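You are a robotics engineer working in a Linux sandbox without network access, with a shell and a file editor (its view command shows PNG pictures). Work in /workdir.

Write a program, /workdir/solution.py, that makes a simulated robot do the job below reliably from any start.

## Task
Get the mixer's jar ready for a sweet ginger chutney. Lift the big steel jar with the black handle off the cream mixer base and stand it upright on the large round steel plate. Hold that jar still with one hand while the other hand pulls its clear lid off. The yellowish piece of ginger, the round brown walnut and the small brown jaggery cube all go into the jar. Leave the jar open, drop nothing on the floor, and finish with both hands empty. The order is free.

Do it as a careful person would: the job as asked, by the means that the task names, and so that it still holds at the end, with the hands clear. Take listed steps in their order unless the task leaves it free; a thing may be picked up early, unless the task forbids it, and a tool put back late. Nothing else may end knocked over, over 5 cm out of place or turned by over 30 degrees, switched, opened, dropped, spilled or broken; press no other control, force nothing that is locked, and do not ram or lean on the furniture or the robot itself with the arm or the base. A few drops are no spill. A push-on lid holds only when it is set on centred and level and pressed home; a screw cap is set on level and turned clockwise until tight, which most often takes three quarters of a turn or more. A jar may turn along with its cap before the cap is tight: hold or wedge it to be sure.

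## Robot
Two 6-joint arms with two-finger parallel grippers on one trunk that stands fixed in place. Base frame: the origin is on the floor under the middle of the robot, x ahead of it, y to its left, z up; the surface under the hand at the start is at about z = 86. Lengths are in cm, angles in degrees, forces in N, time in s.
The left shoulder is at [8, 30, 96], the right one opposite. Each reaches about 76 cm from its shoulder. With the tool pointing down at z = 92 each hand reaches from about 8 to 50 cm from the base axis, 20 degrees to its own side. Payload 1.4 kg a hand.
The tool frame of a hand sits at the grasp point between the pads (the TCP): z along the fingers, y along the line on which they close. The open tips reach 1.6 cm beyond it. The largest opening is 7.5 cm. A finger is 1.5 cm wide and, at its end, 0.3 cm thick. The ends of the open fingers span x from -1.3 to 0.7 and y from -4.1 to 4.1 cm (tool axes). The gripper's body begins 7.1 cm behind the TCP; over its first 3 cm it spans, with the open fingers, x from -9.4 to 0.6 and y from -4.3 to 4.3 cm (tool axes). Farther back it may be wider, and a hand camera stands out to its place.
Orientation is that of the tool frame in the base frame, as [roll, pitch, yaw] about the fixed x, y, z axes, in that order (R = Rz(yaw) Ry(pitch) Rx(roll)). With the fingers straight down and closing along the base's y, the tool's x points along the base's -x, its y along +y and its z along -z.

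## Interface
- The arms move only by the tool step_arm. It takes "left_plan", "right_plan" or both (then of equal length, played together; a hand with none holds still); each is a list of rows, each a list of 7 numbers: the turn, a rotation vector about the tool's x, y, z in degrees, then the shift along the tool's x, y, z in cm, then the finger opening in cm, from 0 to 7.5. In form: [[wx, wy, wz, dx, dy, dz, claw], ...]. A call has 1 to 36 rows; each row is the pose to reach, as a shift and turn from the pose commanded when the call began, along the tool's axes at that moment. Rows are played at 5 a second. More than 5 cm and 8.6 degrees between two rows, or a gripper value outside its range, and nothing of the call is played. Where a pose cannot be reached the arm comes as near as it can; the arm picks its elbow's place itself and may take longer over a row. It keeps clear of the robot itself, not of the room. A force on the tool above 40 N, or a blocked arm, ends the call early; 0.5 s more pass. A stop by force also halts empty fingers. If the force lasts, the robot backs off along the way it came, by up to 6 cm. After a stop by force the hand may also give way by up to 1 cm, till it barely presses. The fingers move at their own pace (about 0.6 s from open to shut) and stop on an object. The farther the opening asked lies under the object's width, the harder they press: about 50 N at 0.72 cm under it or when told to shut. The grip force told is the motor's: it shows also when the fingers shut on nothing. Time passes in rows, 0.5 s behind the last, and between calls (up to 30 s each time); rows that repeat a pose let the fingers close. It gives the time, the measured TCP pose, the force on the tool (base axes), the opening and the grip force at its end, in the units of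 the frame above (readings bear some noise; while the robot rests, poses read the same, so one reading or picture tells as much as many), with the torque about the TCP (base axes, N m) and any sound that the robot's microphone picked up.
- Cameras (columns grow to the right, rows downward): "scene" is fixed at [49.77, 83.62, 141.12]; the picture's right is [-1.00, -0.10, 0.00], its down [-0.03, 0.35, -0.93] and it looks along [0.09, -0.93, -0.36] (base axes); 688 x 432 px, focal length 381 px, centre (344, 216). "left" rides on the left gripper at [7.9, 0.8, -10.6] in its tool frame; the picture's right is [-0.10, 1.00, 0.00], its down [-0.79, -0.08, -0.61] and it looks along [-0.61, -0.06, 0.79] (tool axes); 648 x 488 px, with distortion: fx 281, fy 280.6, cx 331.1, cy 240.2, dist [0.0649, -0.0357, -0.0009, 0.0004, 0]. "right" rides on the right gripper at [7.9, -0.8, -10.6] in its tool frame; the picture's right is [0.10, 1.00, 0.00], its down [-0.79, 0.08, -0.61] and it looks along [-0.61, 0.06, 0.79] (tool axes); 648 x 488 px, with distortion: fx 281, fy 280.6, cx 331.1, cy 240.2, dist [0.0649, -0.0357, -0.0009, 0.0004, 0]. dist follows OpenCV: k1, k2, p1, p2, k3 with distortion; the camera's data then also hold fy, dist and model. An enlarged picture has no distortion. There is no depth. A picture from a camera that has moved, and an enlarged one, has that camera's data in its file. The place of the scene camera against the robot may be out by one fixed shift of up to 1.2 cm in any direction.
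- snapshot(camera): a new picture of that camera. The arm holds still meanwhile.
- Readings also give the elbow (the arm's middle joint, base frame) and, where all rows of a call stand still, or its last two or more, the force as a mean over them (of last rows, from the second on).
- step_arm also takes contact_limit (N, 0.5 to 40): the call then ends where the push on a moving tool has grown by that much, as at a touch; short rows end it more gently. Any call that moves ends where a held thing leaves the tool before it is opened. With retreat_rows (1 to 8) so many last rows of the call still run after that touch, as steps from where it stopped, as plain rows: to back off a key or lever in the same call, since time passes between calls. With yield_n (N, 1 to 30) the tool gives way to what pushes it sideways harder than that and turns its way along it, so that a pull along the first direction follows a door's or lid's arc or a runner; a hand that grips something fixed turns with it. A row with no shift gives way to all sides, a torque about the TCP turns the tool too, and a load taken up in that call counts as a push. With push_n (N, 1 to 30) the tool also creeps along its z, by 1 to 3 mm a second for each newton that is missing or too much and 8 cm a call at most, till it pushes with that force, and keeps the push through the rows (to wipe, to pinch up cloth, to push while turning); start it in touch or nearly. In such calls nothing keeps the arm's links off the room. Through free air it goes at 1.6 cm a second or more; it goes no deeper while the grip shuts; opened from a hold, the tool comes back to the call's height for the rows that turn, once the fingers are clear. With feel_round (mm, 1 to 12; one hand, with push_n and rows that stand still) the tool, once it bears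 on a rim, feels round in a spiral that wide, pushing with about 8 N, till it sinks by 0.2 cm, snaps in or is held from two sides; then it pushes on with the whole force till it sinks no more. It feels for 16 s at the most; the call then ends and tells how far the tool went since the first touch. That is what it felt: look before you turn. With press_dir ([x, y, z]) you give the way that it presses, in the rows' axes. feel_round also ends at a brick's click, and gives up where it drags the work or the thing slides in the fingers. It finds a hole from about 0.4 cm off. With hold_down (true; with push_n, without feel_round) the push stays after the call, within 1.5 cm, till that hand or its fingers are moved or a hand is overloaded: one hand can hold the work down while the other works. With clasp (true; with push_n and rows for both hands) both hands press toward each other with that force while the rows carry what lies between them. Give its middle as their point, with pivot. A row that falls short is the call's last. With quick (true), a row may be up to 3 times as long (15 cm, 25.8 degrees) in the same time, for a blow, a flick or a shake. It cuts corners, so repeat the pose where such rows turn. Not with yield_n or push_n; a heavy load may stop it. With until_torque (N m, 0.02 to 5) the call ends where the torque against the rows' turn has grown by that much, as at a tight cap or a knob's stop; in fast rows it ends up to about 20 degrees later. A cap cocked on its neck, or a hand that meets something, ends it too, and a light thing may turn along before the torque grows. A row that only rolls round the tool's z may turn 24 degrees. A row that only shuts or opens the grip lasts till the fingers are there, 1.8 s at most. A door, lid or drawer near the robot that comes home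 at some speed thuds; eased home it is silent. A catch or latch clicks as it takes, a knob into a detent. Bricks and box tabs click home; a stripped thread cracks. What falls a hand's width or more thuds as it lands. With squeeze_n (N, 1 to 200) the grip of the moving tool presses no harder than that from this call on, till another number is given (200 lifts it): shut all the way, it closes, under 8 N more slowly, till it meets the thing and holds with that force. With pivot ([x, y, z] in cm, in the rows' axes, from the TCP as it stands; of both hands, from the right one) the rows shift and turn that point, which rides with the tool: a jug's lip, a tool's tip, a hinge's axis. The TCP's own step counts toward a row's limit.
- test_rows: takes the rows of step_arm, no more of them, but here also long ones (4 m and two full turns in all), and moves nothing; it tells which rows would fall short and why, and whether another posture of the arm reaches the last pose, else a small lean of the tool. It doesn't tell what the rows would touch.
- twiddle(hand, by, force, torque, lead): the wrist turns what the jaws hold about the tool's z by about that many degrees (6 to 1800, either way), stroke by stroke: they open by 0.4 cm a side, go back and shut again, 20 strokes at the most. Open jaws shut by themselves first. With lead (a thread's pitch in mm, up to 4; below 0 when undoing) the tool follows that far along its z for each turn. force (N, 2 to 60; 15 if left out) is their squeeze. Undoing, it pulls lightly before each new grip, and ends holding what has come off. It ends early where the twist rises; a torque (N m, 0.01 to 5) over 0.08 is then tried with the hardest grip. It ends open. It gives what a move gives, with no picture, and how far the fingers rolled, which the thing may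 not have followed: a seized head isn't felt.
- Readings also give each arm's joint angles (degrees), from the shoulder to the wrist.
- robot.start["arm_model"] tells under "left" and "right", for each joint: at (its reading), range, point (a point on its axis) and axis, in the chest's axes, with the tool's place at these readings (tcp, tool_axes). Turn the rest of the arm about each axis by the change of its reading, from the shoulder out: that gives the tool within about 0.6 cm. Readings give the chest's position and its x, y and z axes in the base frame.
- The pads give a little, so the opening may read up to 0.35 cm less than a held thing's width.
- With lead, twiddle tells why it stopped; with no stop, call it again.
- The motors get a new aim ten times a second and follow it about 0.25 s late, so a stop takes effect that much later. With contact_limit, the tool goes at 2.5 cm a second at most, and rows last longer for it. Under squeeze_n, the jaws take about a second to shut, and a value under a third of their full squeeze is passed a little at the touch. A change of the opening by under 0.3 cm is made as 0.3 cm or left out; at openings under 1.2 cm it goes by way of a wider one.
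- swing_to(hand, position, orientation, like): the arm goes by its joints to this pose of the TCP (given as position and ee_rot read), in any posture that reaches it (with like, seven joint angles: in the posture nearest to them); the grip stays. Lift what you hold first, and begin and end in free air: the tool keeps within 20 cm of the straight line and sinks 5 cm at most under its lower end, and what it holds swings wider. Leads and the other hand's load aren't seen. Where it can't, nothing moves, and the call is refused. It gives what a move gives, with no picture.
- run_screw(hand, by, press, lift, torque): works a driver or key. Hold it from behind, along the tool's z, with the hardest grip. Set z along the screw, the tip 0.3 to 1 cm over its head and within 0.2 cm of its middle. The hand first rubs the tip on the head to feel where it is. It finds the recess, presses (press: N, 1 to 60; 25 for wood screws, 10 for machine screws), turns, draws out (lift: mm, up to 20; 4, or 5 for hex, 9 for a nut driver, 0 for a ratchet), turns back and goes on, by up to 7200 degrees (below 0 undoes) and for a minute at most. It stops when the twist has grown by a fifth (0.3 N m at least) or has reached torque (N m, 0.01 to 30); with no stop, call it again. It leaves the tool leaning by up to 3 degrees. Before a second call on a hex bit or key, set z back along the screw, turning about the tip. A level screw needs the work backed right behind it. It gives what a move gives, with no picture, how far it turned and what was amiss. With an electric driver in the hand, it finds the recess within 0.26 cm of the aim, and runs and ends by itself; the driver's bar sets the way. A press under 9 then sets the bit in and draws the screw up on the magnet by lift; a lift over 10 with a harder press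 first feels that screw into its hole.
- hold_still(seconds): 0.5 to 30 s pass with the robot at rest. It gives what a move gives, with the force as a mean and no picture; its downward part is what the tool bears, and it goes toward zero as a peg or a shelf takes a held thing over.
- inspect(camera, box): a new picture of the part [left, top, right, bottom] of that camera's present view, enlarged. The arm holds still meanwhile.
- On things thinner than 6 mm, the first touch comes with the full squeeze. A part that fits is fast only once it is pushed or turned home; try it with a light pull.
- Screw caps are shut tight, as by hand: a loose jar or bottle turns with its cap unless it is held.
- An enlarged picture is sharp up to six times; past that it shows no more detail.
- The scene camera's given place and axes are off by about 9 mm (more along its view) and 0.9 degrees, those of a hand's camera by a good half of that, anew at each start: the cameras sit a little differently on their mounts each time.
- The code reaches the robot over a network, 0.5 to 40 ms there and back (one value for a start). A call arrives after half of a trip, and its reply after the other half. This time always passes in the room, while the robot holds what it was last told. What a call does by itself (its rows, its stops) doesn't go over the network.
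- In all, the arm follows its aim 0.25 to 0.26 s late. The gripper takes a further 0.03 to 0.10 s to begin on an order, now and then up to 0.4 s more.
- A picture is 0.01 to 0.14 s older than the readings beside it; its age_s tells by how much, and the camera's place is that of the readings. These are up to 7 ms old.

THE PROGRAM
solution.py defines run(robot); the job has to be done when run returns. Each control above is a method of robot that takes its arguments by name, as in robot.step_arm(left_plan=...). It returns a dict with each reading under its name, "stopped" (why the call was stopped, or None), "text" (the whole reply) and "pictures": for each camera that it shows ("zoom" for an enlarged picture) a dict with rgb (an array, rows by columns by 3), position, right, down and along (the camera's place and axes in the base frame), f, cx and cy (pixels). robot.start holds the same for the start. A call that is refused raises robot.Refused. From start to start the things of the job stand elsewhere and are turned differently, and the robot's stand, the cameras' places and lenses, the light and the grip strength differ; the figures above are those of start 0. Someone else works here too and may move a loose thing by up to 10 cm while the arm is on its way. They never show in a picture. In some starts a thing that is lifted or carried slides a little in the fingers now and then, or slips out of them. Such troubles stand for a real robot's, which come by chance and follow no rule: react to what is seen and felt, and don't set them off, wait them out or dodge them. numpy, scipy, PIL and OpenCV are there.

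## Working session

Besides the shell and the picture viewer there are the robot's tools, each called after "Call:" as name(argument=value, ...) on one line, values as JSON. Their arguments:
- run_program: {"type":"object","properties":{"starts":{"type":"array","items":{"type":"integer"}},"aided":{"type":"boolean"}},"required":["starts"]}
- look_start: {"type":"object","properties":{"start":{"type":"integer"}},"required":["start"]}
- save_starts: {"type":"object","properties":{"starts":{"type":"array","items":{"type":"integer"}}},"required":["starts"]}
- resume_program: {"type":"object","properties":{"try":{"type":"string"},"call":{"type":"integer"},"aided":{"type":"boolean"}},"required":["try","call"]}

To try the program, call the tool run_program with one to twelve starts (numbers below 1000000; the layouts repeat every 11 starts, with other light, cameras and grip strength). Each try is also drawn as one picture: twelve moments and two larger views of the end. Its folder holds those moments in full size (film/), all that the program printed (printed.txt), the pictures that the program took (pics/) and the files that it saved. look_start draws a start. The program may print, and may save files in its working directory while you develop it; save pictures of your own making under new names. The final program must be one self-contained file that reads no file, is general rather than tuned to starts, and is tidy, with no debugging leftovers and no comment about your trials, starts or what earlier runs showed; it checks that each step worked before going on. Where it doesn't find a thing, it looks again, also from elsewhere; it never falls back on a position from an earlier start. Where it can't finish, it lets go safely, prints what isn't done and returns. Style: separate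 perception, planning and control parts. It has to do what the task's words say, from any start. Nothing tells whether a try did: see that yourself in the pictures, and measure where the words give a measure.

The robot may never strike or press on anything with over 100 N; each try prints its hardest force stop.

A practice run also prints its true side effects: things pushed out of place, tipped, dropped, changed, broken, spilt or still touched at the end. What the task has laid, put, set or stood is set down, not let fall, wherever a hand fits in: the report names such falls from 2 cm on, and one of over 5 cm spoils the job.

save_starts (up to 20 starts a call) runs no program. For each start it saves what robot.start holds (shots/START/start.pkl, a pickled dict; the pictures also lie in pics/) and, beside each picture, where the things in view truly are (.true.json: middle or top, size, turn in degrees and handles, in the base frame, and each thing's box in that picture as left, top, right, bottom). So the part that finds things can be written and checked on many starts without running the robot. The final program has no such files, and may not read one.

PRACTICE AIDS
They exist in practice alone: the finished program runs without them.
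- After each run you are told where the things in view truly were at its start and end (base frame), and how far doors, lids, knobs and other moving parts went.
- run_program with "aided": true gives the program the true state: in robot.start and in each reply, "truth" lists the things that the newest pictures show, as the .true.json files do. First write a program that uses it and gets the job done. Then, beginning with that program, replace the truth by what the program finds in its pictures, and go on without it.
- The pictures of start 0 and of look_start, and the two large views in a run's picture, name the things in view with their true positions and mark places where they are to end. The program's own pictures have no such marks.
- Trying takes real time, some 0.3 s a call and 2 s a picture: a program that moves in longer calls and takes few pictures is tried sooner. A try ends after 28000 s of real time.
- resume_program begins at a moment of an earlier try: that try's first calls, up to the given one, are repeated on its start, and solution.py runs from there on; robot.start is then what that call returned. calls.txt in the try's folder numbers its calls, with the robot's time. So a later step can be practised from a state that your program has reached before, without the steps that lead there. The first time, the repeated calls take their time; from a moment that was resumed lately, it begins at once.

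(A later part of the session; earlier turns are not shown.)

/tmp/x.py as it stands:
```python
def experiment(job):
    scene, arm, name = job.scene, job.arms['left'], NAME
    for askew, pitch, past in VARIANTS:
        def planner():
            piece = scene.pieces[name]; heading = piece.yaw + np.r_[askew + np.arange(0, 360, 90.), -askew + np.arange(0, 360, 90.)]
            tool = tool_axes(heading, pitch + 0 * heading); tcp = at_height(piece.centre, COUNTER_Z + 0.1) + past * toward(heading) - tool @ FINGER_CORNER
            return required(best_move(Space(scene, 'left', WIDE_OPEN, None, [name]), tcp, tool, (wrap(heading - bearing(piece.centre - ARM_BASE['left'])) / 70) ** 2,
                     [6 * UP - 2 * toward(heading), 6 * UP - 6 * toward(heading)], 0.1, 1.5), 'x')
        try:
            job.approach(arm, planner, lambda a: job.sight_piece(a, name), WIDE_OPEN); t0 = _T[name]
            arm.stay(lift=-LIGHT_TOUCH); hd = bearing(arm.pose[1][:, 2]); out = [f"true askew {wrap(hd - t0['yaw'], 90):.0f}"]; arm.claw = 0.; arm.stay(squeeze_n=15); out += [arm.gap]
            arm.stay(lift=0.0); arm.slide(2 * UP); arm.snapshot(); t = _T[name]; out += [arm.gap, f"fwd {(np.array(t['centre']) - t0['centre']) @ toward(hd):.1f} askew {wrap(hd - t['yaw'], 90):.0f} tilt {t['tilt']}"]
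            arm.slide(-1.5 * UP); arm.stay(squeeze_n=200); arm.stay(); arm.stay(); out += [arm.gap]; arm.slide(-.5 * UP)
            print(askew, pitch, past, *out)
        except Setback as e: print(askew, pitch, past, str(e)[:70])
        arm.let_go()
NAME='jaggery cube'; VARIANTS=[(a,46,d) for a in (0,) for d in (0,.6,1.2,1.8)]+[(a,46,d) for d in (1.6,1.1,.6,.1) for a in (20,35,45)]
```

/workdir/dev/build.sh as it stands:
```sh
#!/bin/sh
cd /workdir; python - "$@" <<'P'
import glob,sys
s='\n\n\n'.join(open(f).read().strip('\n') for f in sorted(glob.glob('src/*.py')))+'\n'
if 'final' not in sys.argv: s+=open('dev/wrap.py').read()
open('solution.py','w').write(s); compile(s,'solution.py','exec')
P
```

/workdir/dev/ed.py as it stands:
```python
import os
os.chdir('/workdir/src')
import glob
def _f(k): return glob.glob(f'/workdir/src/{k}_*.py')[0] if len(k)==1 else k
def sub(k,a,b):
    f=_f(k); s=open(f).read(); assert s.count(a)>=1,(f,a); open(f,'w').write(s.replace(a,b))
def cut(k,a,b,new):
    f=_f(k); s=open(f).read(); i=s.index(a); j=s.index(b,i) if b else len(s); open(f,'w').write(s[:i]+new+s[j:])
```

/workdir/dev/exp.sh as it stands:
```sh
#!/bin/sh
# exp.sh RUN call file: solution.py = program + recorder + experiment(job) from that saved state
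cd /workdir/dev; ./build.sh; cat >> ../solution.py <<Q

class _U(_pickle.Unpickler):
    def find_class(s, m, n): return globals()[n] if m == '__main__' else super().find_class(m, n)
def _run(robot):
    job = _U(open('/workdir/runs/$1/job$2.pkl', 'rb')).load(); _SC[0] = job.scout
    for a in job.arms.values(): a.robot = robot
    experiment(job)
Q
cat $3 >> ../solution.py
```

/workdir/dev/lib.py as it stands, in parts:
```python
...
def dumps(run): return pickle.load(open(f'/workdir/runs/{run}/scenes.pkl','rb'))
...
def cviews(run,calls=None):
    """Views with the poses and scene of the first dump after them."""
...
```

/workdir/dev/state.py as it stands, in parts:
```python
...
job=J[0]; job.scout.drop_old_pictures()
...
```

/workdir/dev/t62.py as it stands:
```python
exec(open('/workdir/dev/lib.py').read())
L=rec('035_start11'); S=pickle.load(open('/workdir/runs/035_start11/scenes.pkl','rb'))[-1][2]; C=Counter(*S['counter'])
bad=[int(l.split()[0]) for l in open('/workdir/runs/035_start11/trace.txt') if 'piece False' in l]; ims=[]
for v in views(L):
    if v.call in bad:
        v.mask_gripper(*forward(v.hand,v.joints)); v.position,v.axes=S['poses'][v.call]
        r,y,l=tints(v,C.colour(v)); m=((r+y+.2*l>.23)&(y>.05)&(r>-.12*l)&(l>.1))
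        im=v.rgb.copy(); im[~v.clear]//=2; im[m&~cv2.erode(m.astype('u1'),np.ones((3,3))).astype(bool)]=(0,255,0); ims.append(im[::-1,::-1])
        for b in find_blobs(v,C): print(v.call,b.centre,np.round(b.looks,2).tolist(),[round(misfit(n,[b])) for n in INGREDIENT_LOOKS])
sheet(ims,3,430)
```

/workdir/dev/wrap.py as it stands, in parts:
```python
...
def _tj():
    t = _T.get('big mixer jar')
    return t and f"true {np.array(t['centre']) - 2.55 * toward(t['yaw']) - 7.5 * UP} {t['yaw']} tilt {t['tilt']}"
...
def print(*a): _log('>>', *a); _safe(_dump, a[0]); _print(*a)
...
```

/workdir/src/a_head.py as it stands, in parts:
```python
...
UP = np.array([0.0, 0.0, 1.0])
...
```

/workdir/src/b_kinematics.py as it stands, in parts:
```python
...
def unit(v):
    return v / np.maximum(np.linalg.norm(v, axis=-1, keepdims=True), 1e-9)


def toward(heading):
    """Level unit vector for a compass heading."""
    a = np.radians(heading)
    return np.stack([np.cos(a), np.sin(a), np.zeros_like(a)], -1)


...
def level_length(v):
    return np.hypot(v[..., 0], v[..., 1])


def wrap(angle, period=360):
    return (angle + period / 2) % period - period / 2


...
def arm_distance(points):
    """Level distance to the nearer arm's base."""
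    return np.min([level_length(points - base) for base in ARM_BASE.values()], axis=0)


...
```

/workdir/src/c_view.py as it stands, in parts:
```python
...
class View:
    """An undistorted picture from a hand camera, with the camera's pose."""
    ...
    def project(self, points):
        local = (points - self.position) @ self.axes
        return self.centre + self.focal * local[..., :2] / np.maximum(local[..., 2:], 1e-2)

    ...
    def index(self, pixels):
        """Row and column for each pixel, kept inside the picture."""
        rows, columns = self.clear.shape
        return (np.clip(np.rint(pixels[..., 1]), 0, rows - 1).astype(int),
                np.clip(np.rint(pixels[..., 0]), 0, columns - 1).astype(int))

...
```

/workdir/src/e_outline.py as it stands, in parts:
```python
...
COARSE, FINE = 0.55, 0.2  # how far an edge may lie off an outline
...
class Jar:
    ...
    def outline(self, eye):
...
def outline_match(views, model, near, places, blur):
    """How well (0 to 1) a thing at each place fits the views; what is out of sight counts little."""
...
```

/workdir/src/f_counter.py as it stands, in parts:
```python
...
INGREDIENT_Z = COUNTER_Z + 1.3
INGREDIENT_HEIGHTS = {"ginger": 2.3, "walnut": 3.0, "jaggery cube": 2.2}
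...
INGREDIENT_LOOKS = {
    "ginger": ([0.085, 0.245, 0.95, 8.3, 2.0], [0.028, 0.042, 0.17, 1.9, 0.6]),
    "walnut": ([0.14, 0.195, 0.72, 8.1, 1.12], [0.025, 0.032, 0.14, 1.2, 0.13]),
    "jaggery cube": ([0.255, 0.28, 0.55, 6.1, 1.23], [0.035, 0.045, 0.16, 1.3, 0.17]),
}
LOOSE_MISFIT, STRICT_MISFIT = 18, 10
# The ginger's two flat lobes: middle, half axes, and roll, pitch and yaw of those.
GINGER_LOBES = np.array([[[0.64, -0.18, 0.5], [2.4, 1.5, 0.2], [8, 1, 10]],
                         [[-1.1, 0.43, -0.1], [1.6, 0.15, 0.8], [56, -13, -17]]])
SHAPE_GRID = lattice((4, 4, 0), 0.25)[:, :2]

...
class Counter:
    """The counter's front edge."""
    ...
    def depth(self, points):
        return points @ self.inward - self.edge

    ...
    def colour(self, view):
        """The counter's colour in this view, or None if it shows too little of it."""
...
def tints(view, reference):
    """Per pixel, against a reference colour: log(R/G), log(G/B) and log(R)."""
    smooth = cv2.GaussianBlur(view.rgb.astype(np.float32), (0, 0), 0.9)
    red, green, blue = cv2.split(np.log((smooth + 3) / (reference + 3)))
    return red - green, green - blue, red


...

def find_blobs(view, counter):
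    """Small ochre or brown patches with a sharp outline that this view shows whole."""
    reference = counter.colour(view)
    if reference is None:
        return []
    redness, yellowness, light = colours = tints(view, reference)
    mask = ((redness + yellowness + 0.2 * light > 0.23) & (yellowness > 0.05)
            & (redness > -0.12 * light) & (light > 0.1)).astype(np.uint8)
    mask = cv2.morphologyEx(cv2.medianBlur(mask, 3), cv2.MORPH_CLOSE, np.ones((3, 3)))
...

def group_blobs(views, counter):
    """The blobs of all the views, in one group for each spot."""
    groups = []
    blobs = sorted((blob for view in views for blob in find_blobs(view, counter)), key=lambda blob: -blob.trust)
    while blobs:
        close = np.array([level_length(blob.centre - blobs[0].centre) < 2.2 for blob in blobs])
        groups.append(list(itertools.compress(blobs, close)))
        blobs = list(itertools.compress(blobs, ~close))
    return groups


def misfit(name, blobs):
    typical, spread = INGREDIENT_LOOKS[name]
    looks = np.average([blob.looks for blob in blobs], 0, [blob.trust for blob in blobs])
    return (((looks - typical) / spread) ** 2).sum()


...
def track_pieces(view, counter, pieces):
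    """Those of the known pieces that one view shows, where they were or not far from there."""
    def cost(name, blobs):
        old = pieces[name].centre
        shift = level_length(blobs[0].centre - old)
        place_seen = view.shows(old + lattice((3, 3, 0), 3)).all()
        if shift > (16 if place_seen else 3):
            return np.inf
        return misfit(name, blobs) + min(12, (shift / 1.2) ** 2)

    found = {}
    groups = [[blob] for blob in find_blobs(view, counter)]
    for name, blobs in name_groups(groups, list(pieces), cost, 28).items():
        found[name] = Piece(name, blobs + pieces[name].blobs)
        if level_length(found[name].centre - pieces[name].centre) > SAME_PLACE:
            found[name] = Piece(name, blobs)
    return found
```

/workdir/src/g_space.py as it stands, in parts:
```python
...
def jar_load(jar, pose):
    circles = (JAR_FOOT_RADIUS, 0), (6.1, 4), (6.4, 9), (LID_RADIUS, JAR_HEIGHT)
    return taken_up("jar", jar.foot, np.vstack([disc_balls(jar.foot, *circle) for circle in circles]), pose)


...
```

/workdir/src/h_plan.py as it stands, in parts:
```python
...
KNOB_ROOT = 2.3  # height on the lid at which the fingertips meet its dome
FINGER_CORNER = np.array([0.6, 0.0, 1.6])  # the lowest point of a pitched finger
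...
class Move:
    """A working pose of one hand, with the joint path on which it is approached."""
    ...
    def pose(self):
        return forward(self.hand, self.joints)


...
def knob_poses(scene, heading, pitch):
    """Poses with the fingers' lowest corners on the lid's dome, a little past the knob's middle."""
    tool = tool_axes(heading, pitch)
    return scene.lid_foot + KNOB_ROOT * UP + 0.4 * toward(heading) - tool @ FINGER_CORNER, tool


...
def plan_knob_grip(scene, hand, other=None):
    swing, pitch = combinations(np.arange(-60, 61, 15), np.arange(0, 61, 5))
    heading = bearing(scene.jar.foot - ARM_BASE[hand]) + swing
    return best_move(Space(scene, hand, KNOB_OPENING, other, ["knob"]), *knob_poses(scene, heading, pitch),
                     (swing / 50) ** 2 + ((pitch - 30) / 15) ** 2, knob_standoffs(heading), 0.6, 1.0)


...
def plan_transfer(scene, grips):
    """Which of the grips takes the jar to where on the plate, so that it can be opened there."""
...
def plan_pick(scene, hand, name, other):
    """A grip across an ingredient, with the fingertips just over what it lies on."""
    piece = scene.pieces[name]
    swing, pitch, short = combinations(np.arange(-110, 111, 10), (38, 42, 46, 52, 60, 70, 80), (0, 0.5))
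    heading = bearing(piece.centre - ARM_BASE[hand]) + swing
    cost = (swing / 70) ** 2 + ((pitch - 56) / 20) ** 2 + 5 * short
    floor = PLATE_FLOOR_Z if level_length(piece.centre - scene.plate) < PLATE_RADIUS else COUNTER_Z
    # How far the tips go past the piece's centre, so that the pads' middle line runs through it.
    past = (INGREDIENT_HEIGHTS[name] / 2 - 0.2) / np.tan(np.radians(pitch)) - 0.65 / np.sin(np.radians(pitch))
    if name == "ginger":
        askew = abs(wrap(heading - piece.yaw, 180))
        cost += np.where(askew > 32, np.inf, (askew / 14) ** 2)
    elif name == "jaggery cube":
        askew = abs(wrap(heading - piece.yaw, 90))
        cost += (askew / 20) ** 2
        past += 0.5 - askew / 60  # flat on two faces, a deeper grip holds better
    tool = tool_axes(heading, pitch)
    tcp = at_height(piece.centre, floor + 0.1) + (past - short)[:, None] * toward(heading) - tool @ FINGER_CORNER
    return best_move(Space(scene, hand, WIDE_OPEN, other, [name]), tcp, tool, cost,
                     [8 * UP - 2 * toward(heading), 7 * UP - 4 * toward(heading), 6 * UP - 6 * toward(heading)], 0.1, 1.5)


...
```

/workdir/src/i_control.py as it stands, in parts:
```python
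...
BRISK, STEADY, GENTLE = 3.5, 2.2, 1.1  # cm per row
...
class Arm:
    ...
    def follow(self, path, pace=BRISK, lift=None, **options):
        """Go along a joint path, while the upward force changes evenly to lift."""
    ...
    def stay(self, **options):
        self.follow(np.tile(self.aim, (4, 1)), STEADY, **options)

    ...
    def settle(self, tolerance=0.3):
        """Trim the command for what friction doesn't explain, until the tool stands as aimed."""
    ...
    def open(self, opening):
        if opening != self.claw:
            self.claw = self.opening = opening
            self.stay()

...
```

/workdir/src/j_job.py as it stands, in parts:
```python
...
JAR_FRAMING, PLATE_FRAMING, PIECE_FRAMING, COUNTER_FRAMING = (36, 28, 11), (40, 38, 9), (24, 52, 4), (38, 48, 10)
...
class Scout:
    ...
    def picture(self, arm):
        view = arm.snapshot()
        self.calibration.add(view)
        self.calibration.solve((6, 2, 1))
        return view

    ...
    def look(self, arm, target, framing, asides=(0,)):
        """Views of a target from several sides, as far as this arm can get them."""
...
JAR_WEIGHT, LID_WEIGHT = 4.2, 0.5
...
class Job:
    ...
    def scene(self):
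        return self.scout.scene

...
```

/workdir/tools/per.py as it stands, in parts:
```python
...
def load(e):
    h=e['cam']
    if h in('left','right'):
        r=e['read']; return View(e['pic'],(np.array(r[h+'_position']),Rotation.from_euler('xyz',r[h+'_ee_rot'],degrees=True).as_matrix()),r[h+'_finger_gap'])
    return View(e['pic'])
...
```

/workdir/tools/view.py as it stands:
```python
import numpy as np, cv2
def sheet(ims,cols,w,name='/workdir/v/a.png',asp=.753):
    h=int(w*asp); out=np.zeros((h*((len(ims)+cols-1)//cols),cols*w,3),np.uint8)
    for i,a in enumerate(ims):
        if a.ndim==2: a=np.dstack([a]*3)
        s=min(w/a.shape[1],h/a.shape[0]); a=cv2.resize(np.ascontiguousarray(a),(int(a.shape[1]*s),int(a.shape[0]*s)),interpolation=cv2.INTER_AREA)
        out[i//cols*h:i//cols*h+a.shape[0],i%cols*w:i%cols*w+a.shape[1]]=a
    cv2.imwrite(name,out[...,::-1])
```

```bash
cd /workdir/dev; python - <<'P'
from ed import *
cut('f', "def find_blobs(view, counter):", "def group_blobs", '''def warm_patches(redness, yellowness, light):
    """Ochre or brown patches as (mask, pixels), the later ones told from ever warmer surroundings."""
    warmth, brown = redness + yellowness, (yellowness > 0.05) & (redness > -0.12 * light)
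    for light_share, least, darkest in WARMTH_LEVELS:
        mask = (brown & (warmth + light_share * light > least) & (light > darkest)).astype(np.uint8)
        mask = cv2.morphologyEx(cv2.medianBlur(mask, 3), cv2.MORPH_CLOSE, np.ones((3, 3)))
        _, labels, boxes, _ = cv2.connectedComponentsWithStats(mask)
        for label in np.flatnonzero((boxes[:, 4] > 40) & (boxes[:, 4] < 0.08 * mask.size)):
            yield labels == label


def find_blobs(view, counter):
    """Small ochre or brown patches with a sharp outline that this view shows whole."""
    reference = counter.colour(view)
    if reference is None:
        return []
    colours = tints(view, reference)
    contrast = cv2.morphologyEx(colours[2], cv2.MORPH_GRADIENT, np.ones((5, 5)))
    blobs, taken = [], np.zeros_like(view.clear)
    for mask in warm_patches(*colours):
        patch = np.nonzero(mask)
        rays = view.rays(np.column_stack(patch[::-1]))
        shares = (rays @ view.axes[:, 2]) ** 3 / view.focal.prod()
        sight = unit(shares @ rays)
        if taken[patch].any() or view.clear[patch].mean() < 0.97 or sight[2] > -0.2:
            continue
        distance = (INGREDIENT_Z - view.position[2]) / sight[2]
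        centre, area = view.position + distance * sight, shares.sum() * distance ** 2
        if not (3 < area < 22 and counter.depth(centre) > 0 and arm_distance(centre) < 86):
            continue
        _, width, length = np.sqrt(abs(np.linalg.eigvalsh(np.cov(rays.T, aweights=shares))))
        looks = np.r_[[np.median(colour[patch]) for colour in colours], area, length / width]
        border = mask > cv2.erode(mask.astype(np.uint8), np.ones((3, 3)))
        if looks[1] < 0.12 or np.median(contrast[border]) < 0.2:  # a gleam on steel or stone
            continue
        aside = unit(np.cross(sight, UP))
        frame = np.array([aside, np.cross(sight, aside)])
        shape = mask[view.index(view.project(centre + SHAPE_GRID @ frame))]
        blobs.append(Blob(view, centre, looks, frame, shape, (30 * sight[2] / distance) ** 2))
        taken |= mask
    return blobs


''')
sub('f','as (mask, pixels), the later','as masks, the later')
sub('f',"LOOSE_MISFIT, STRICT_MISFIT = 18, 10\n","""LOOSE_MISFIT, STRICT_MISFIT = 18, 10
# Ways to tell ingredients from stone, from what it mirrors and from steel: the weight of
# lightness, the least warmth and the least lightness.
WARMTH_LEVELS = (0.2, 0.23, 0.1), (0.2, 0.35, 0.1), (0, 0.26, -0.4), (0, 0.38, -0.4)
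""")
P
cat > t63.py <<'P'
exec(open('/workdir/dev/lib.py').read())
ALL=WARMTH_LEVELS; out=[]
for run in sys.argv[2:]:
    D=dumps(run); P={n:np.array([d['pieces'][n][0] for i,l,d in D if n in d['pieces']]+[[0,0,0]]) for n in INGREDIENT_LOOKS}
    for v in cviews(run):
        if v.call<34 and run[:3]!='035': continue
        lv=[]; _wp=warm_patches
        def warm_patches(*c):
            global WARMTH_LEVELS,LV
            for LV,l in enumerate(ALL):
                WARMTH_LEVELS=(l,); yield from _wp(*c)
        _B=Blob
        def Blob(*a): b=_B(*a); b.lv=LV; return b
        bl=find_blobs(v,v.scene.counter); warm_patches=_wp; Blob=_B
        for b in bl:
            d={n:level_length(p-b.centre).min() for n,p in P.items()}; n=min(d,key=d.get); u,w=v.project(b.centre).astype(int); r=int(281*4/np.linalg.norm(b.centre-v.position))+6
            out.append(dict(run=run,call=v.call,lv=b.lv,true=n if d[n]<2.5 else None,looks=b.looks,trust=b.trust,centre=b.centre,plate=level_length(b.centre-v.scene.plate)<12,crop=cv2.resize(cv2.getRectSubPix(v.rgb,(2*r,2*r),(float(u),float(w))),(80,80))[::-1,::-1]))
pickle.dump(out,open(sys.argv[1],'wb'))
P
cat > t64.py <<'P'
exec(open('/workdir/dev/lib.py').read())
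O=pickle.load(open('/tmp/b1.pkl','rb'))+pickle.load(open('/tmp/b2.pkl','rb'))
mf=lambda n,o:(((o['looks']-INGREDIENT_LOOKS[n][0])/INGREDIENT_LOOKS[n][1])**2).sum()
for n in INGREDIENT_LOOKS:
  for pl in (0,1):
    for lv in range(5):
        S=[o for o in O if o['true']==n and o['lv']==lv and o['plate']==pl]
        if S: print(n,'plate'*pl,lv,len(S),'ok',sum(mf(n,o)<18 for o in S),np.round(np.median([o['looks'] for o in S],0),2).tolist())
F=sorted([o for o in O if not o['true'] and min(mf(n,o) for n in INGREDIENT_LOOKS)<22],key=lambda o:(o['lv'],o['run']))
print('FP',collections.Counter(o['lv'] for o in F)); ims=[]
for o in F[:96]:
    n=min(INGREDIENT_LOOKS,key=lambda n:mf(n,o)); im=o['crop'].copy(); cv2.putText(im,f"{o['lv']}{n[0]}{mf(n,o):.0f} {o['run'][-2:]}",(1,10),0,.4,(0,255,255),1); ims.append(im)
ims and sheet(ims,16,80)
P
cat > bb.sh <<'P'
export OMP_NUM_THREADS=1 OPENBLAS_NUM_THREADS=1
python t63.py /tmp/b1.pkl 023_start{34,40,42,44} 025_start{35,37,39,43,45,46} 035_start11 032_start11 & python t63.py /tmp/b2.pkl 026_start{48,49,50,51,52,53,54,56,57} 031_start59 032_start{12,13,18}; wait; python t64.py
P
time bash bb.sh
```

```text
ginger  0 446 ok 427 [0.08, 0.22, 0.81, 7.43, 2.17]
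ginger  1 14 ok 14 [0.1, 0.27, 1.18, 7.59, 2.5]
ginger  2 1 ok 1 [0.1, 0.22, 0.66, 3.58, 1.31]
ginger  3 1 ok 1 [0.14, 0.3, 0.71, 3.49, 2.71]
walnut  0 336 ok 309 [0.14, 0.19, 0.61, 7.26, 1.17]
walnut  1 4 ok 4 [0.14, 0.17, 0.59, 4.67, 1.34]
jaggery cube  0 364 ok 348 [0.24, 0.26, 0.47, 5.63, 1.27]
jaggery cube  1 9 ok 9 [0.29, 0.33, 0.92, 6.8, 1.06]
jaggery cube  2 23 ok 18 [0.24, 0.2, 0.06, 4.59, 1.21]
jaggery cube  3 1 ok 1 [0.27, 0.25, 0.4, 3.46, 1.35]
jaggery cube plate 0 23 ok 21 [0.26, 0.27, 0.69, 4.1, 1.39]
jaggery cube plate 1 4 ok 4 [0.28, 0.22, 0.67, 4.93, 1.29]
jaggery cube plate 2 42 ok 18 [0.26, 0.19, -0.03, 4.93, 1.17]
FP Counter({0: 22})
real	1m10.525s
user	2m8.751s
sys	0m2.401s
```

View /workdir/v/a.png

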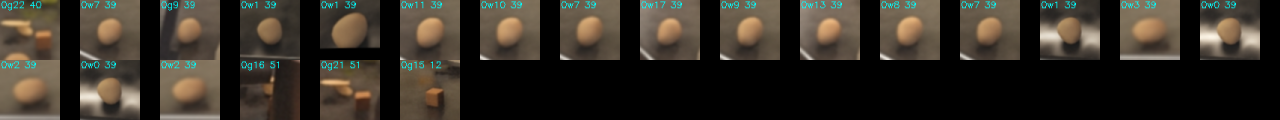

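```bash
cd /workdir/dev; python - <<'P'
from ed import *
sub('f',', (0, 0.38, -0.4)','')
sub('f','([0.255, 0.28, 0.55, 6.1, 1.23], [0.035, 0.045, 0.16, 1.3, 0.17])','([0.255, 0.265, 0.48, 6.0, 1.23], [0.035, 0.05, 0.26, 1.3, 0.17])')
P
python t64.py | grep "jag\|FP"; sed -i 's/\[6 \* UP - 2 \* toward(heading), 6/[8 * UP - 2 * toward(heading), 6/; s/^        arm.let_go()/        arm.let_go(); arm.slide(2 * UP - 3 * toward(bearing(arm.pose[1][:, 2])))/' x2.py; (cat x2.py; echo "NAME='jaggery cube'; VARIANTS=[(a,46,d) for d in (.3,.6,.9,0,1.2,-.3) for a in (28,36,45)]") > /tmp/x.py; ./exp.sh 032_start11 175 /tmp/x.py
```

```text
jaggery cube  0 364 ok 354 [0.24, 0.26, 0.47, 5.63, 1.27]
jaggery cube  1 9 ok 9 [0.29, 0.33, 0.92, 6.8, 1.06]
jaggery cube  2 23 ok 22 [0.24, 0.2, 0.06, 4.59, 1.21]
jaggery cube  3 1 ok 1 [0.27, 0.25, 0.4, 3.46, 1.35]
jaggery cube plate 0 23 ok 21 [0.26, 0.27, 0.69, 4.1, 1.39]
jaggery cube plate 1 4 ok 4 [0.28, 0.22, 0.67, 4.93, 1.29]
jaggery cube plate 2 42 ok 42 [0.26, 0.19, -0.03, 4.93, 1.17]
FP Counter({0: 22})
```

Call:
resume_program(try="032_start11", call=175, aided=true)

```text
start 11: the program ran to its end; ended at 781 s after 213 calls; force stops 0; side effects: none; picture: runs/036_start11/film.png
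truly, at the start (base frame, cm): big mixer jar middle [63.9, -25.5, 108.5], turned 116.0 degrees; steel plate middle [57.9, -0.2, 86.8], turned 176.0 degrees; ginger middle [77.3, 14.8, 87.1], turned -114.0 degrees; walnut middle [54.1, 31.6, 87.5], turned 63.0 degrees; jaggery cube middle [67.8, 14.4, 87.1], turned -87.0 degrees; mixer grinder middle [65.2, -27.7, 94.2], turned 116.0 degrees; spice top drawer middle [59.7, -40.9, 66.4], slid to 0.0 (shut 0.0, open 40.0); mixer grinder cord middle [73.7, -28.5, 86.9]; mixer speed knob middle [75.4, -22.7, 91.9], turned to -60.0 degrees (shut -60.0, open 60.0); plate top drawer middle [62.8, 15.0, 63.1], slid to 0.0 (shut 0.0, open 40.0); big mixer jar lid middle [65.0, -27.8, 118.0], turned 116.0 degrees; lime middle [77.3, 40.1, 87.8], turned -61.0 degrees; steel tumbler middle [79.9, 27.3, 90.3], turned 176.0 degrees; lime middle [77.2, 45.6, 88.0], turned -49.0 degrees; spice third drawer middle [59.7, -40.9, 49.8], slid to 0.0 (shut 0.0, open 40.0)
truly, at the end (base frame, cm): big mixer jar middle [58.0, 2.8, 93.9], turned 87.0 degrees; steel plate middle [57.9, -0.2, 86.8], turned 176.0 degrees; ginger middle [77.3, 14.8, 87.1], turned -114.0 degrees; walnut middle [52.9, 31.5, 87.5], turned 64.0 degrees; jaggery cube middle [69.2, 14.0, 87.1], turned -99.0 degrees; steel tumbler middle [79.9, 27.3, 90.3], turned 176.0 degrees; lime middle [77.3, 40.1, 87.8], turned -61.0 degrees; lime middle [77.2, 45.6, 88.0], turned -49.0 degrees; lime half middle [85.0, 42.5, 87.2], turned -94.0 degrees; puri press lid middle [94.6, 14.8, 100.7], turned to 105.0 degrees (shut 0.0, open 105.0); plate top drawer middle [62.8, 15.0, 63.1], slid to 0.0 (shut 0.0, open 40.0); big mixer jar lid middle [55.1, -49.9, 88.0],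 turned 36.0 degrees; mixer grinder middle [65.2, -27.7, 94.2], turned 116.0 degrees; lime half middle [91.0, 42.1, 87.2], turned -94.0 degrees
truly, parts that move: spice top drawer slides from 0 (shut) to 400 (open) mm: 0 at the start, 0 to 0 on the way, 0 at the end; mixer speed knob turns from -60 (shut) to 60 (open) degrees: -60 at the start, -60 to -60 on the way, -60 at the end; plate top drawer slides from 0 (shut) to 400 (open) mm: 0 at the start, 0 to 0 on the way, 0 at the end; spice third drawer slides from 0 (shut) to 400 (open) mm: 0 at the start, 0 to 0 on the way, 0 at the end; puri press lid turns from 0 (shut) to 105 (open) degrees: 105 at the start, 105 to 105 on the way, 105 at the end; lime press plunger slides from 0 (shut) to 78 (open) mm: -0 at the start, -0 to -0 on the way, -0 at the end
28 46 0.3 true askew -31 2.08 2.08 fwd -0.1 askew -30 tilt 0 2.02
36 46 0.3 true askew 41 2.34 2.34 fwd -0.1 askew 41 tilt 0 2.18
45 46 0.3 true askew 43 2.3 2.3 fwd -0.2 askew -45 tilt 0 2.18
28 46 0.6 true askew -28 2.11 2.11 fwd -0.3 askew -29 tilt 1 2.05
36 46 0.6 true askew -30 2.08 2.08 fwd 0.2 askew -29 tilt 0 2.02
45 46 0.6 true askew 44 2.27 2.27 fwd -0.7 askew -44 tilt 2 2.14
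28 46 0.9 true askew -27 2.11 2.11 fwd 0.3 askew -28 tilt 1 2.05
36 46 0.9 true askew -35 2.11 2.11 fwd -0.2 askew -31 tilt 0 2.02
45 46 0.9 found no way to x
28 46 0 true askew -30 2.08 2.08 fwd -0.2 askew -31 tilt 1 2.02
36 46 0 true askew -31 2.08 2.08 fwd 0.2 askew -29 tilt 1 1.98
45 46 0 true askew -39 2.14 2.11 fwd 0.0 askew -37 tilt 0 1.98
28 46 1.2 the jaggery cube isn't where it was
36 46 1.2 found no way to x
45 46 1.2 found no way to x
28 46 -0.3 found no way to x
36 46 -0.3 found no way to x
45 46 -0.3 found no way to x
```

```bash
cd /workdir/dev; sed -i 's/035_start11/036_start11/g' t62.py; python t62.py | grep -v "\[-0"; grep "piece False" ../runs/036_start11/trace.txt; (cat x2.py | sed "s/^    for askew, pitch, past in VARIANTS:/    job.scout.find_piece(name, job.to_add)\n&/"; echo "NAME='walnut'; VARIANTS=[(0,52,d) for d in (.2,.6,1,-.1,1.4,-.4,1.8)]+[(0,42,d) for d in (.3,0,1.2,1.7,-.4)]") > /tmp/x.py; ./exp.sh 032_start11 175 /tmp/x.py
```

```text
205 [71.8 14.4 87.3] [0.15, 0.26, 0.68, 21.38, 2.25] [56, 202, 185]
205   piece False [67.7 15.2 87.1] 0 f1 true [69.2, 14.0, 87.1] -99.0
```

Call:
resume_program(try="032_start11", call=175, aided=true)

```text
start 11: the program ran to its end; ended at 781 s after 220 calls; force stops 0; side effects: none; picture: runs/037_start11/film.png
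truly, at the start (base frame, cm): big mixer jar middle [63.9, -25.5, 108.5], turned 116.0 degrees; steel plate middle [57.9, -0.2, 86.8], turned 176.0 degrees; ginger middle [77.3, 14.8, 87.1], turned -114.0 degrees; walnut middle [54.1, 31.6, 87.5], turned 63.0 degrees; jaggery cube middle [67.8, 14.4, 87.1], turned -87.0 degrees; mixer grinder middle [65.2, -27.7, 94.2], turned 116.0 degrees; spice top drawer middle [59.7, -40.9, 66.4], slid to 0.0 (shut 0.0, open 40.0); mixer grinder cord middle [73.7, -28.5, 86.9]; mixer speed knob middle [75.4, -22.7, 91.9], turned to -60.0 degrees (shut -60.0, open 60.0); plate top drawer middle [62.8, 15.0, 63.1], slid to 0.0 (shut 0.0, open 40.0); big mixer jar lid middle [65.0, -27.8, 118.0], turned 116.0 degrees; lime middle [77.3, 40.1, 87.8], turned -61.0 degrees; steel tumbler middle [79.9, 27.3, 90.3], turned 176.0 degrees; lime middle [77.2, 45.6, 88.0], turned -49.0 degrees; spice third drawer middle [59.7, -40.9, 49.8], slid to 0.0 (shut 0.0, open 40.0)
truly, at the end (base frame, cm): big mixer jar middle [58.0, 2.8, 93.9], turned 87.0 degrees; steel plate middle [57.9, -0.2, 86.8], turned 176.0 degrees; ginger middle [77.3, 14.8, 87.1], turned -114.0 degrees; walnut middle [51.0, 30.4, 87.5], turned 86.0 degrees; jaggery cube middle [67.8, 14.4, 87.1], turned -87.0 degrees; lime middle [77.3, 40.1, 87.8], turned -61.0 degrees; steel tumbler middle [79.9, 27.3, 90.3], turned 176.0 degrees; lime middle [77.2, 45.6, 88.0], turned -49.0 degrees; plate top drawer middle [62.8, 15.0, 63.1], slid to 0.0 (shut 0.0, open 40.0); big mixer jar lid middle [55.1, -49.9, 88.0], turned 36.0 degrees; mixer grinder middle [65.2, -27.7, 94.2], turned 116.0 degrees; lime half middle [85.0, 42.5, 87.2], turned -94.0 degrees
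truly, parts that move: spice top drawer slides from 0 (shut) to 400 (open) mm: 0 at the start, 0 to 0 on the way, 0 at the end; mixer speed knob turns from -60 (shut) to 60 (open) degrees: -60 at the start, -60 to -60 on the way, -60 at the end; plate top drawer slides from 0 (shut) to 400 (open) mm: 0 at the start, 0 to 0 on the way, 0 at the end; spice third drawer slides from 0 (shut) to 400 (open) mm: 0 at the start, 0 to 0 on the way, 0 at the end; puri press lid turns from 0 (shut) to 105 (open) degrees: 105 at the start, 105 to 105 on the way, 105 at the end; lime press plunger slides from 0 (shut) to 78 (open) mm: -0 at the start, -0 to -0 on the way, -0 at the end; cutlery top drawer slides from 0 (shut) to 400 (open) mm: 0 at the start, 0 to 0 on the way, 0 at the end
0 52 0.2 true askew 26 2.98 2.98 fwd -0.3 askew 25 tilt 1 2.94
0 52 0.6 true askew 25 2.91 2.91 fwd -0.3 askew 23 tilt 1 2.91
0 52 1 true askew 23 2.91 2.91 fwd -0.1 askew 23 tilt 1 2.88
0 52 -0.1 true askew 23 2.94 2.94 fwd -0.3 askew 22 tilt 1 2.91
0 52 1.4 true askew 22 2.88 2.88 fwd -0.3 askew 24 tilt 1 2.85
0 52 -0.4 true askew 24 2.94 2.94 fwd -0.3 askew 22 tilt 1 2.88
0 52 1.8 true askew 22 0.0 0.0 fwd -1.1 askew 22 tilt 0 0.0
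0 42 0.3 true askew 22 2.94 2.94 fwd -0.5 askew 22 tilt 1 2.88
0 42 0 true askew 22 2.94 2.94 fwd -0.4 askew 22 tilt 1 2.88
0 42 1.2 true askew 22 2.85 2.85 fwd -0.4 askew 22 tilt 1 2.85
0 42 1.7 the left arm was stopped: stopped in row 3 (left hand): the held thing
0 42 -0.4 true askew 4 3.07 3.07 fwd -0.3 askew 4 tilt 1 3.07
```

View /workdir/v/a.png

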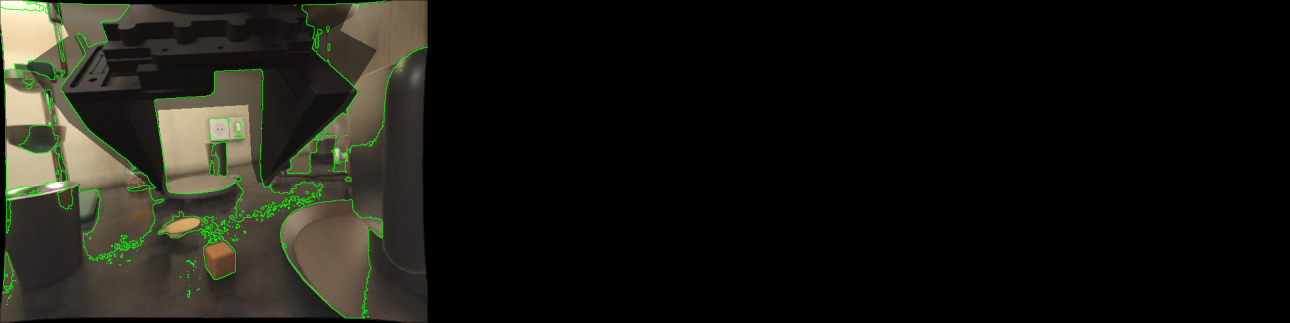

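```bash
cd /workdir/dev; python state.py 032_start19 78 2>&1 | tail -1; python - <<'P'
from ed import *
sub('f','''        blobs.append(Blob(view, centre, looks, frame, shape, (30 * sight[2] / distance) ** 2))
        taken |= mask
''','''        blob = Blob(view, centre, looks, frame, shape, (30 * sight[2] / distance) ** 2)
        if any(misfit(name, [blob]) < WORST_MISFIT for name in INGREDIENT_LOOKS):
            blobs.append(blob)
            taken |= mask
''')
sub('f','LOOSE_MISFIT, STRICT_MISFIT = 18, 10','STRICT_MISFIT, LOOSE_MISFIT, WORST_MISFIT = 10, 18, 28')
sub('f','cost, 28)','cost, WORST_MISFIT)')
sub('f','"""Small ochre or brown patches with a sharp outline that this view shows whole."""','"""Patches like an ingredient, with a sharp outline, that this view shows whole."""')
sub('h','''    past = (INGREDIENT_HEIGHTS[name] / 2 - 0.2) / np.tan(np.radians(pitch)) - 0.65 / np.sin(np.radians(pitch))
''','''    past = (np.cos(np.radians(pitch)) - 0.3) / np.sin(np.radians(pitch)) - short
''')
sub('h','''        askew = abs(wrap(heading - piece.yaw, 90))
        cost += (askew / 20) ** 2
        past += 0.5 - askew / 60  # flat on two faces, a deeper grip holds better
''','''        cost += (wrap(heading - piece.yaw, 90) / 25) ** 2
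''')
sub('h','(past - short)[:, None]','past[:, None]')
sub('h','60, 70, 80), (0, 0.5))','60, 70, 80), (0, 0.4))')
sub('h','+ 5 * short','+ 7 * short')
sub('h','''    return scene.lid_foot + KNOB_ROOT * UP + 0.4 * toward(heading) - tool @ FINGER_CORNER, tool''',
'''    past = np.interp(pitch, (20, 30, 45, 70), (1.25, 0.9, 0.55, 0.1))[..., None]
    return scene.lid_foot + KNOB_ROOT * UP + past * toward(heading) - tool @ FINGER_CORNER, tool''')
sub('h','((pitch - 30) / 15) ** 2, knob_standoffs','((pitch - 26) / 14) ** 2, knob_standoffs')
P
cat > x3.py <<'P'
def experiment(job):
    scout, scene, arm = job.scout, job.scene, job.arms['right']; out = []
    load = jar_load(scene.jar, arm.pose); arm.lift_point = load.foot + 7 * UP @ arm.pose[1]
    transfer = plan_transfer(scene, [Move(arm.hand, arm.aim[None], 0)])
    def shots():
        foot = arm.pose[0] + arm.pose[1] @ load.foot
        vs = [scout.picture(arm)] + scout.look(arm.partner, foot + 9 * UP, JAR_FRAMING); out.append((foot, vs)); print(foot, arm.gap, _tj())
    shots(); arm.load = load
    arm.stay(lift=JAR_WEIGHT + LID_WEIGHT); arm.follow(transfer.rise, GENTLE); arm.settle(0.6); shots()
    for squeeze in (20, 10, 5, 2):
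        with contextlib.suppress(Setback): arm.stay(squeeze_n=squeeze)
        print(arm.readings['stopped']); arm.stay(squeeze_n=200); shots()
    _pickle.dump([(f, [v.__dict__ for v in vs]) for f, vs in out], open('out.pkl', 'wb'))
P
./exp.sh 032_start19 78 x3.py
```

```text
saved 78
```

Call:
resume_program(try="032_start19", call=78, aided=true)

```text
start 19: the program ran to its end; ended at 197 s after 27 calls; force stops 0; side effects: mixer jar is still touched; picture: runs/038_start19/film.png
truly, at the start (base frame, cm): big mixer jar middle [66.2, -30.1, 108.5], turned 113.0 degrees; steel plate middle [67.3, -3.5, 86.8], turned -97.0 degrees; ginger middle [64.4, 18.3, 87.1], turned -21.0 degrees; walnut middle [60.1, 28.8, 87.5], turned -75.0 degrees; jaggery cube middle [54.5, 14.7, 87.1], turned 130.0 degrees; mixer grinder middle [67.4, -32.3, 94.2], turned 113.0 degrees; spice top drawer middle [61.3, -45.3, 66.4], slid to 0.0 (shut 0.0, open 40.0); mixer grinder cord middle [75.9, -33.6, 86.9]; mixer speed knob middle [77.9, -27.8, 91.9], turned to -60.0 degrees (shut -60.0, open 60.0); big mixer jar lid middle [67.2, -32.4, 118.0], turned 113.0 degrees; plate top drawer middle [67.2, 10.4, 63.1], slid to 0.0 (shut 0.0, open 40.0); lime middle [82.8, 34.7, 87.8], turned -64.0 degrees
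truly, at the end (base frame, cm): big mixer jar middle [67.3, -29.2, 111.3], turned 125.0 degrees; steel plate middle [67.3, -3.5, 86.8], turned -97.0 degrees; ginger middle [64.4, 18.3, 87.1], turned -21.0 degrees; walnut middle [60.1, 28.8, 87.5], turned -75.0 degrees; jaggery cube middle [54.5, 14.7, 87.1], turned 130.0 degrees; big mixer jar lid middle [70.1, -30.7, 120.6], turned 125.0 degrees; mixer grinder middle [67.4, -32.3, 94.2], turned 113.0 degrees; mixer speed knob middle [77.9, -27.8, 91.9], turned to -60.0 degrees (shut -60.0, open 60.0); mixer grinder cord middle [75.9, -33.6, 86.9]; mixer grinder plug middle [92.8, -29.2, 88.1], turned 177.0 degrees
truly, parts that move: spice top drawer slides from 0 (shut) to 400 (open) mm: 0 at the start, 0 to 0 on the way, 0 at the end; mixer speed knob turns from -60 (shut) to 60 (open) degrees: -60 at the start, -60 to -60 on the way, -60 at the end; plate top drawer slides from 0 (shut) to 400 (open) mm: 0 at the start, 0 to 0 on the way, 0 at the end
[ 66.4 -32.6 101. ] 1.53 true [ 67.1 -32.2 101. ] 113.0 tilt 0
[ 66.4 -32.7 105.7] 1.53 true [ 67.1 -32.2 105.6] 113.0 tilt 0
None
[ 66.4 -32.7 105.7] 1.56 true [ 67.1 -32.2 105.6] 113.0 tilt 1
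None
[ 66.4 -32.7 105.7] 1.56 true [ 67.1 -32.2 105.5] 114.0 tilt 1
None
[ 66.4 -32.8 105.7] 1.53 true [ 68.1 -31.7 104.3] 120.0 tilt 6
None
[ 66.4 -32.8 105.7] 1.53 true [ 68.8 -31.3 103.8] 125.0 tilt 8
```

```bash
cd /workdir/dev; cat > t65.py <<'P'
exec(open('/workdir/dev/lib.py').read())
O=pickle.load(open('/workdir/runs/038_start19/out.pkl','rb')); ims=[[],[]]
for foot,vs in O:
    for k,d in enumerate(vs):
        v=View.__new__(View); v.__dict__.update(d); j=Jar(foot,seated=False); dz=np.arange(-6,1.6,.25)
        m=outline_match([v],j.outline,foot,foot+dz[:,None]*UP,COARSE); print(k,dz[m.argmax()],round(m.max(),2),round(m[24],2),end=' | ')
        im=v.rgb.copy()
        for p in v.project(foot+j.outline(v.position-foot)[0]): cv2.circle(im,tuple(p.clip(-999,999).astype(int).tolist()),3,(0,255,0),-1)
        ims[k].append(im[::-1,::-1])
    print()
sheet(ims[0]+ims[1],len(O),215)
P
python t65.py
```

```text
0 -3.75 0.3 0.25 | 1 -0.25 0.34 0.31 | 
0 -0.5 0.27 0.26 | 1 -0.25 0.28 0.26 | 
0 -0.5 0.28 0.26 | 1 -0.25 0.28 0.25 | 
0 -0.5 0.28 0.26 | 1 -0.25 0.26 0.24 | 
0 -1.75 0.29 0.27 | 1 -1.5 0.24 0.15 | 
0 -2.0 0.28 0.26 | 1 -2.25 0.21 0.13 | 
```

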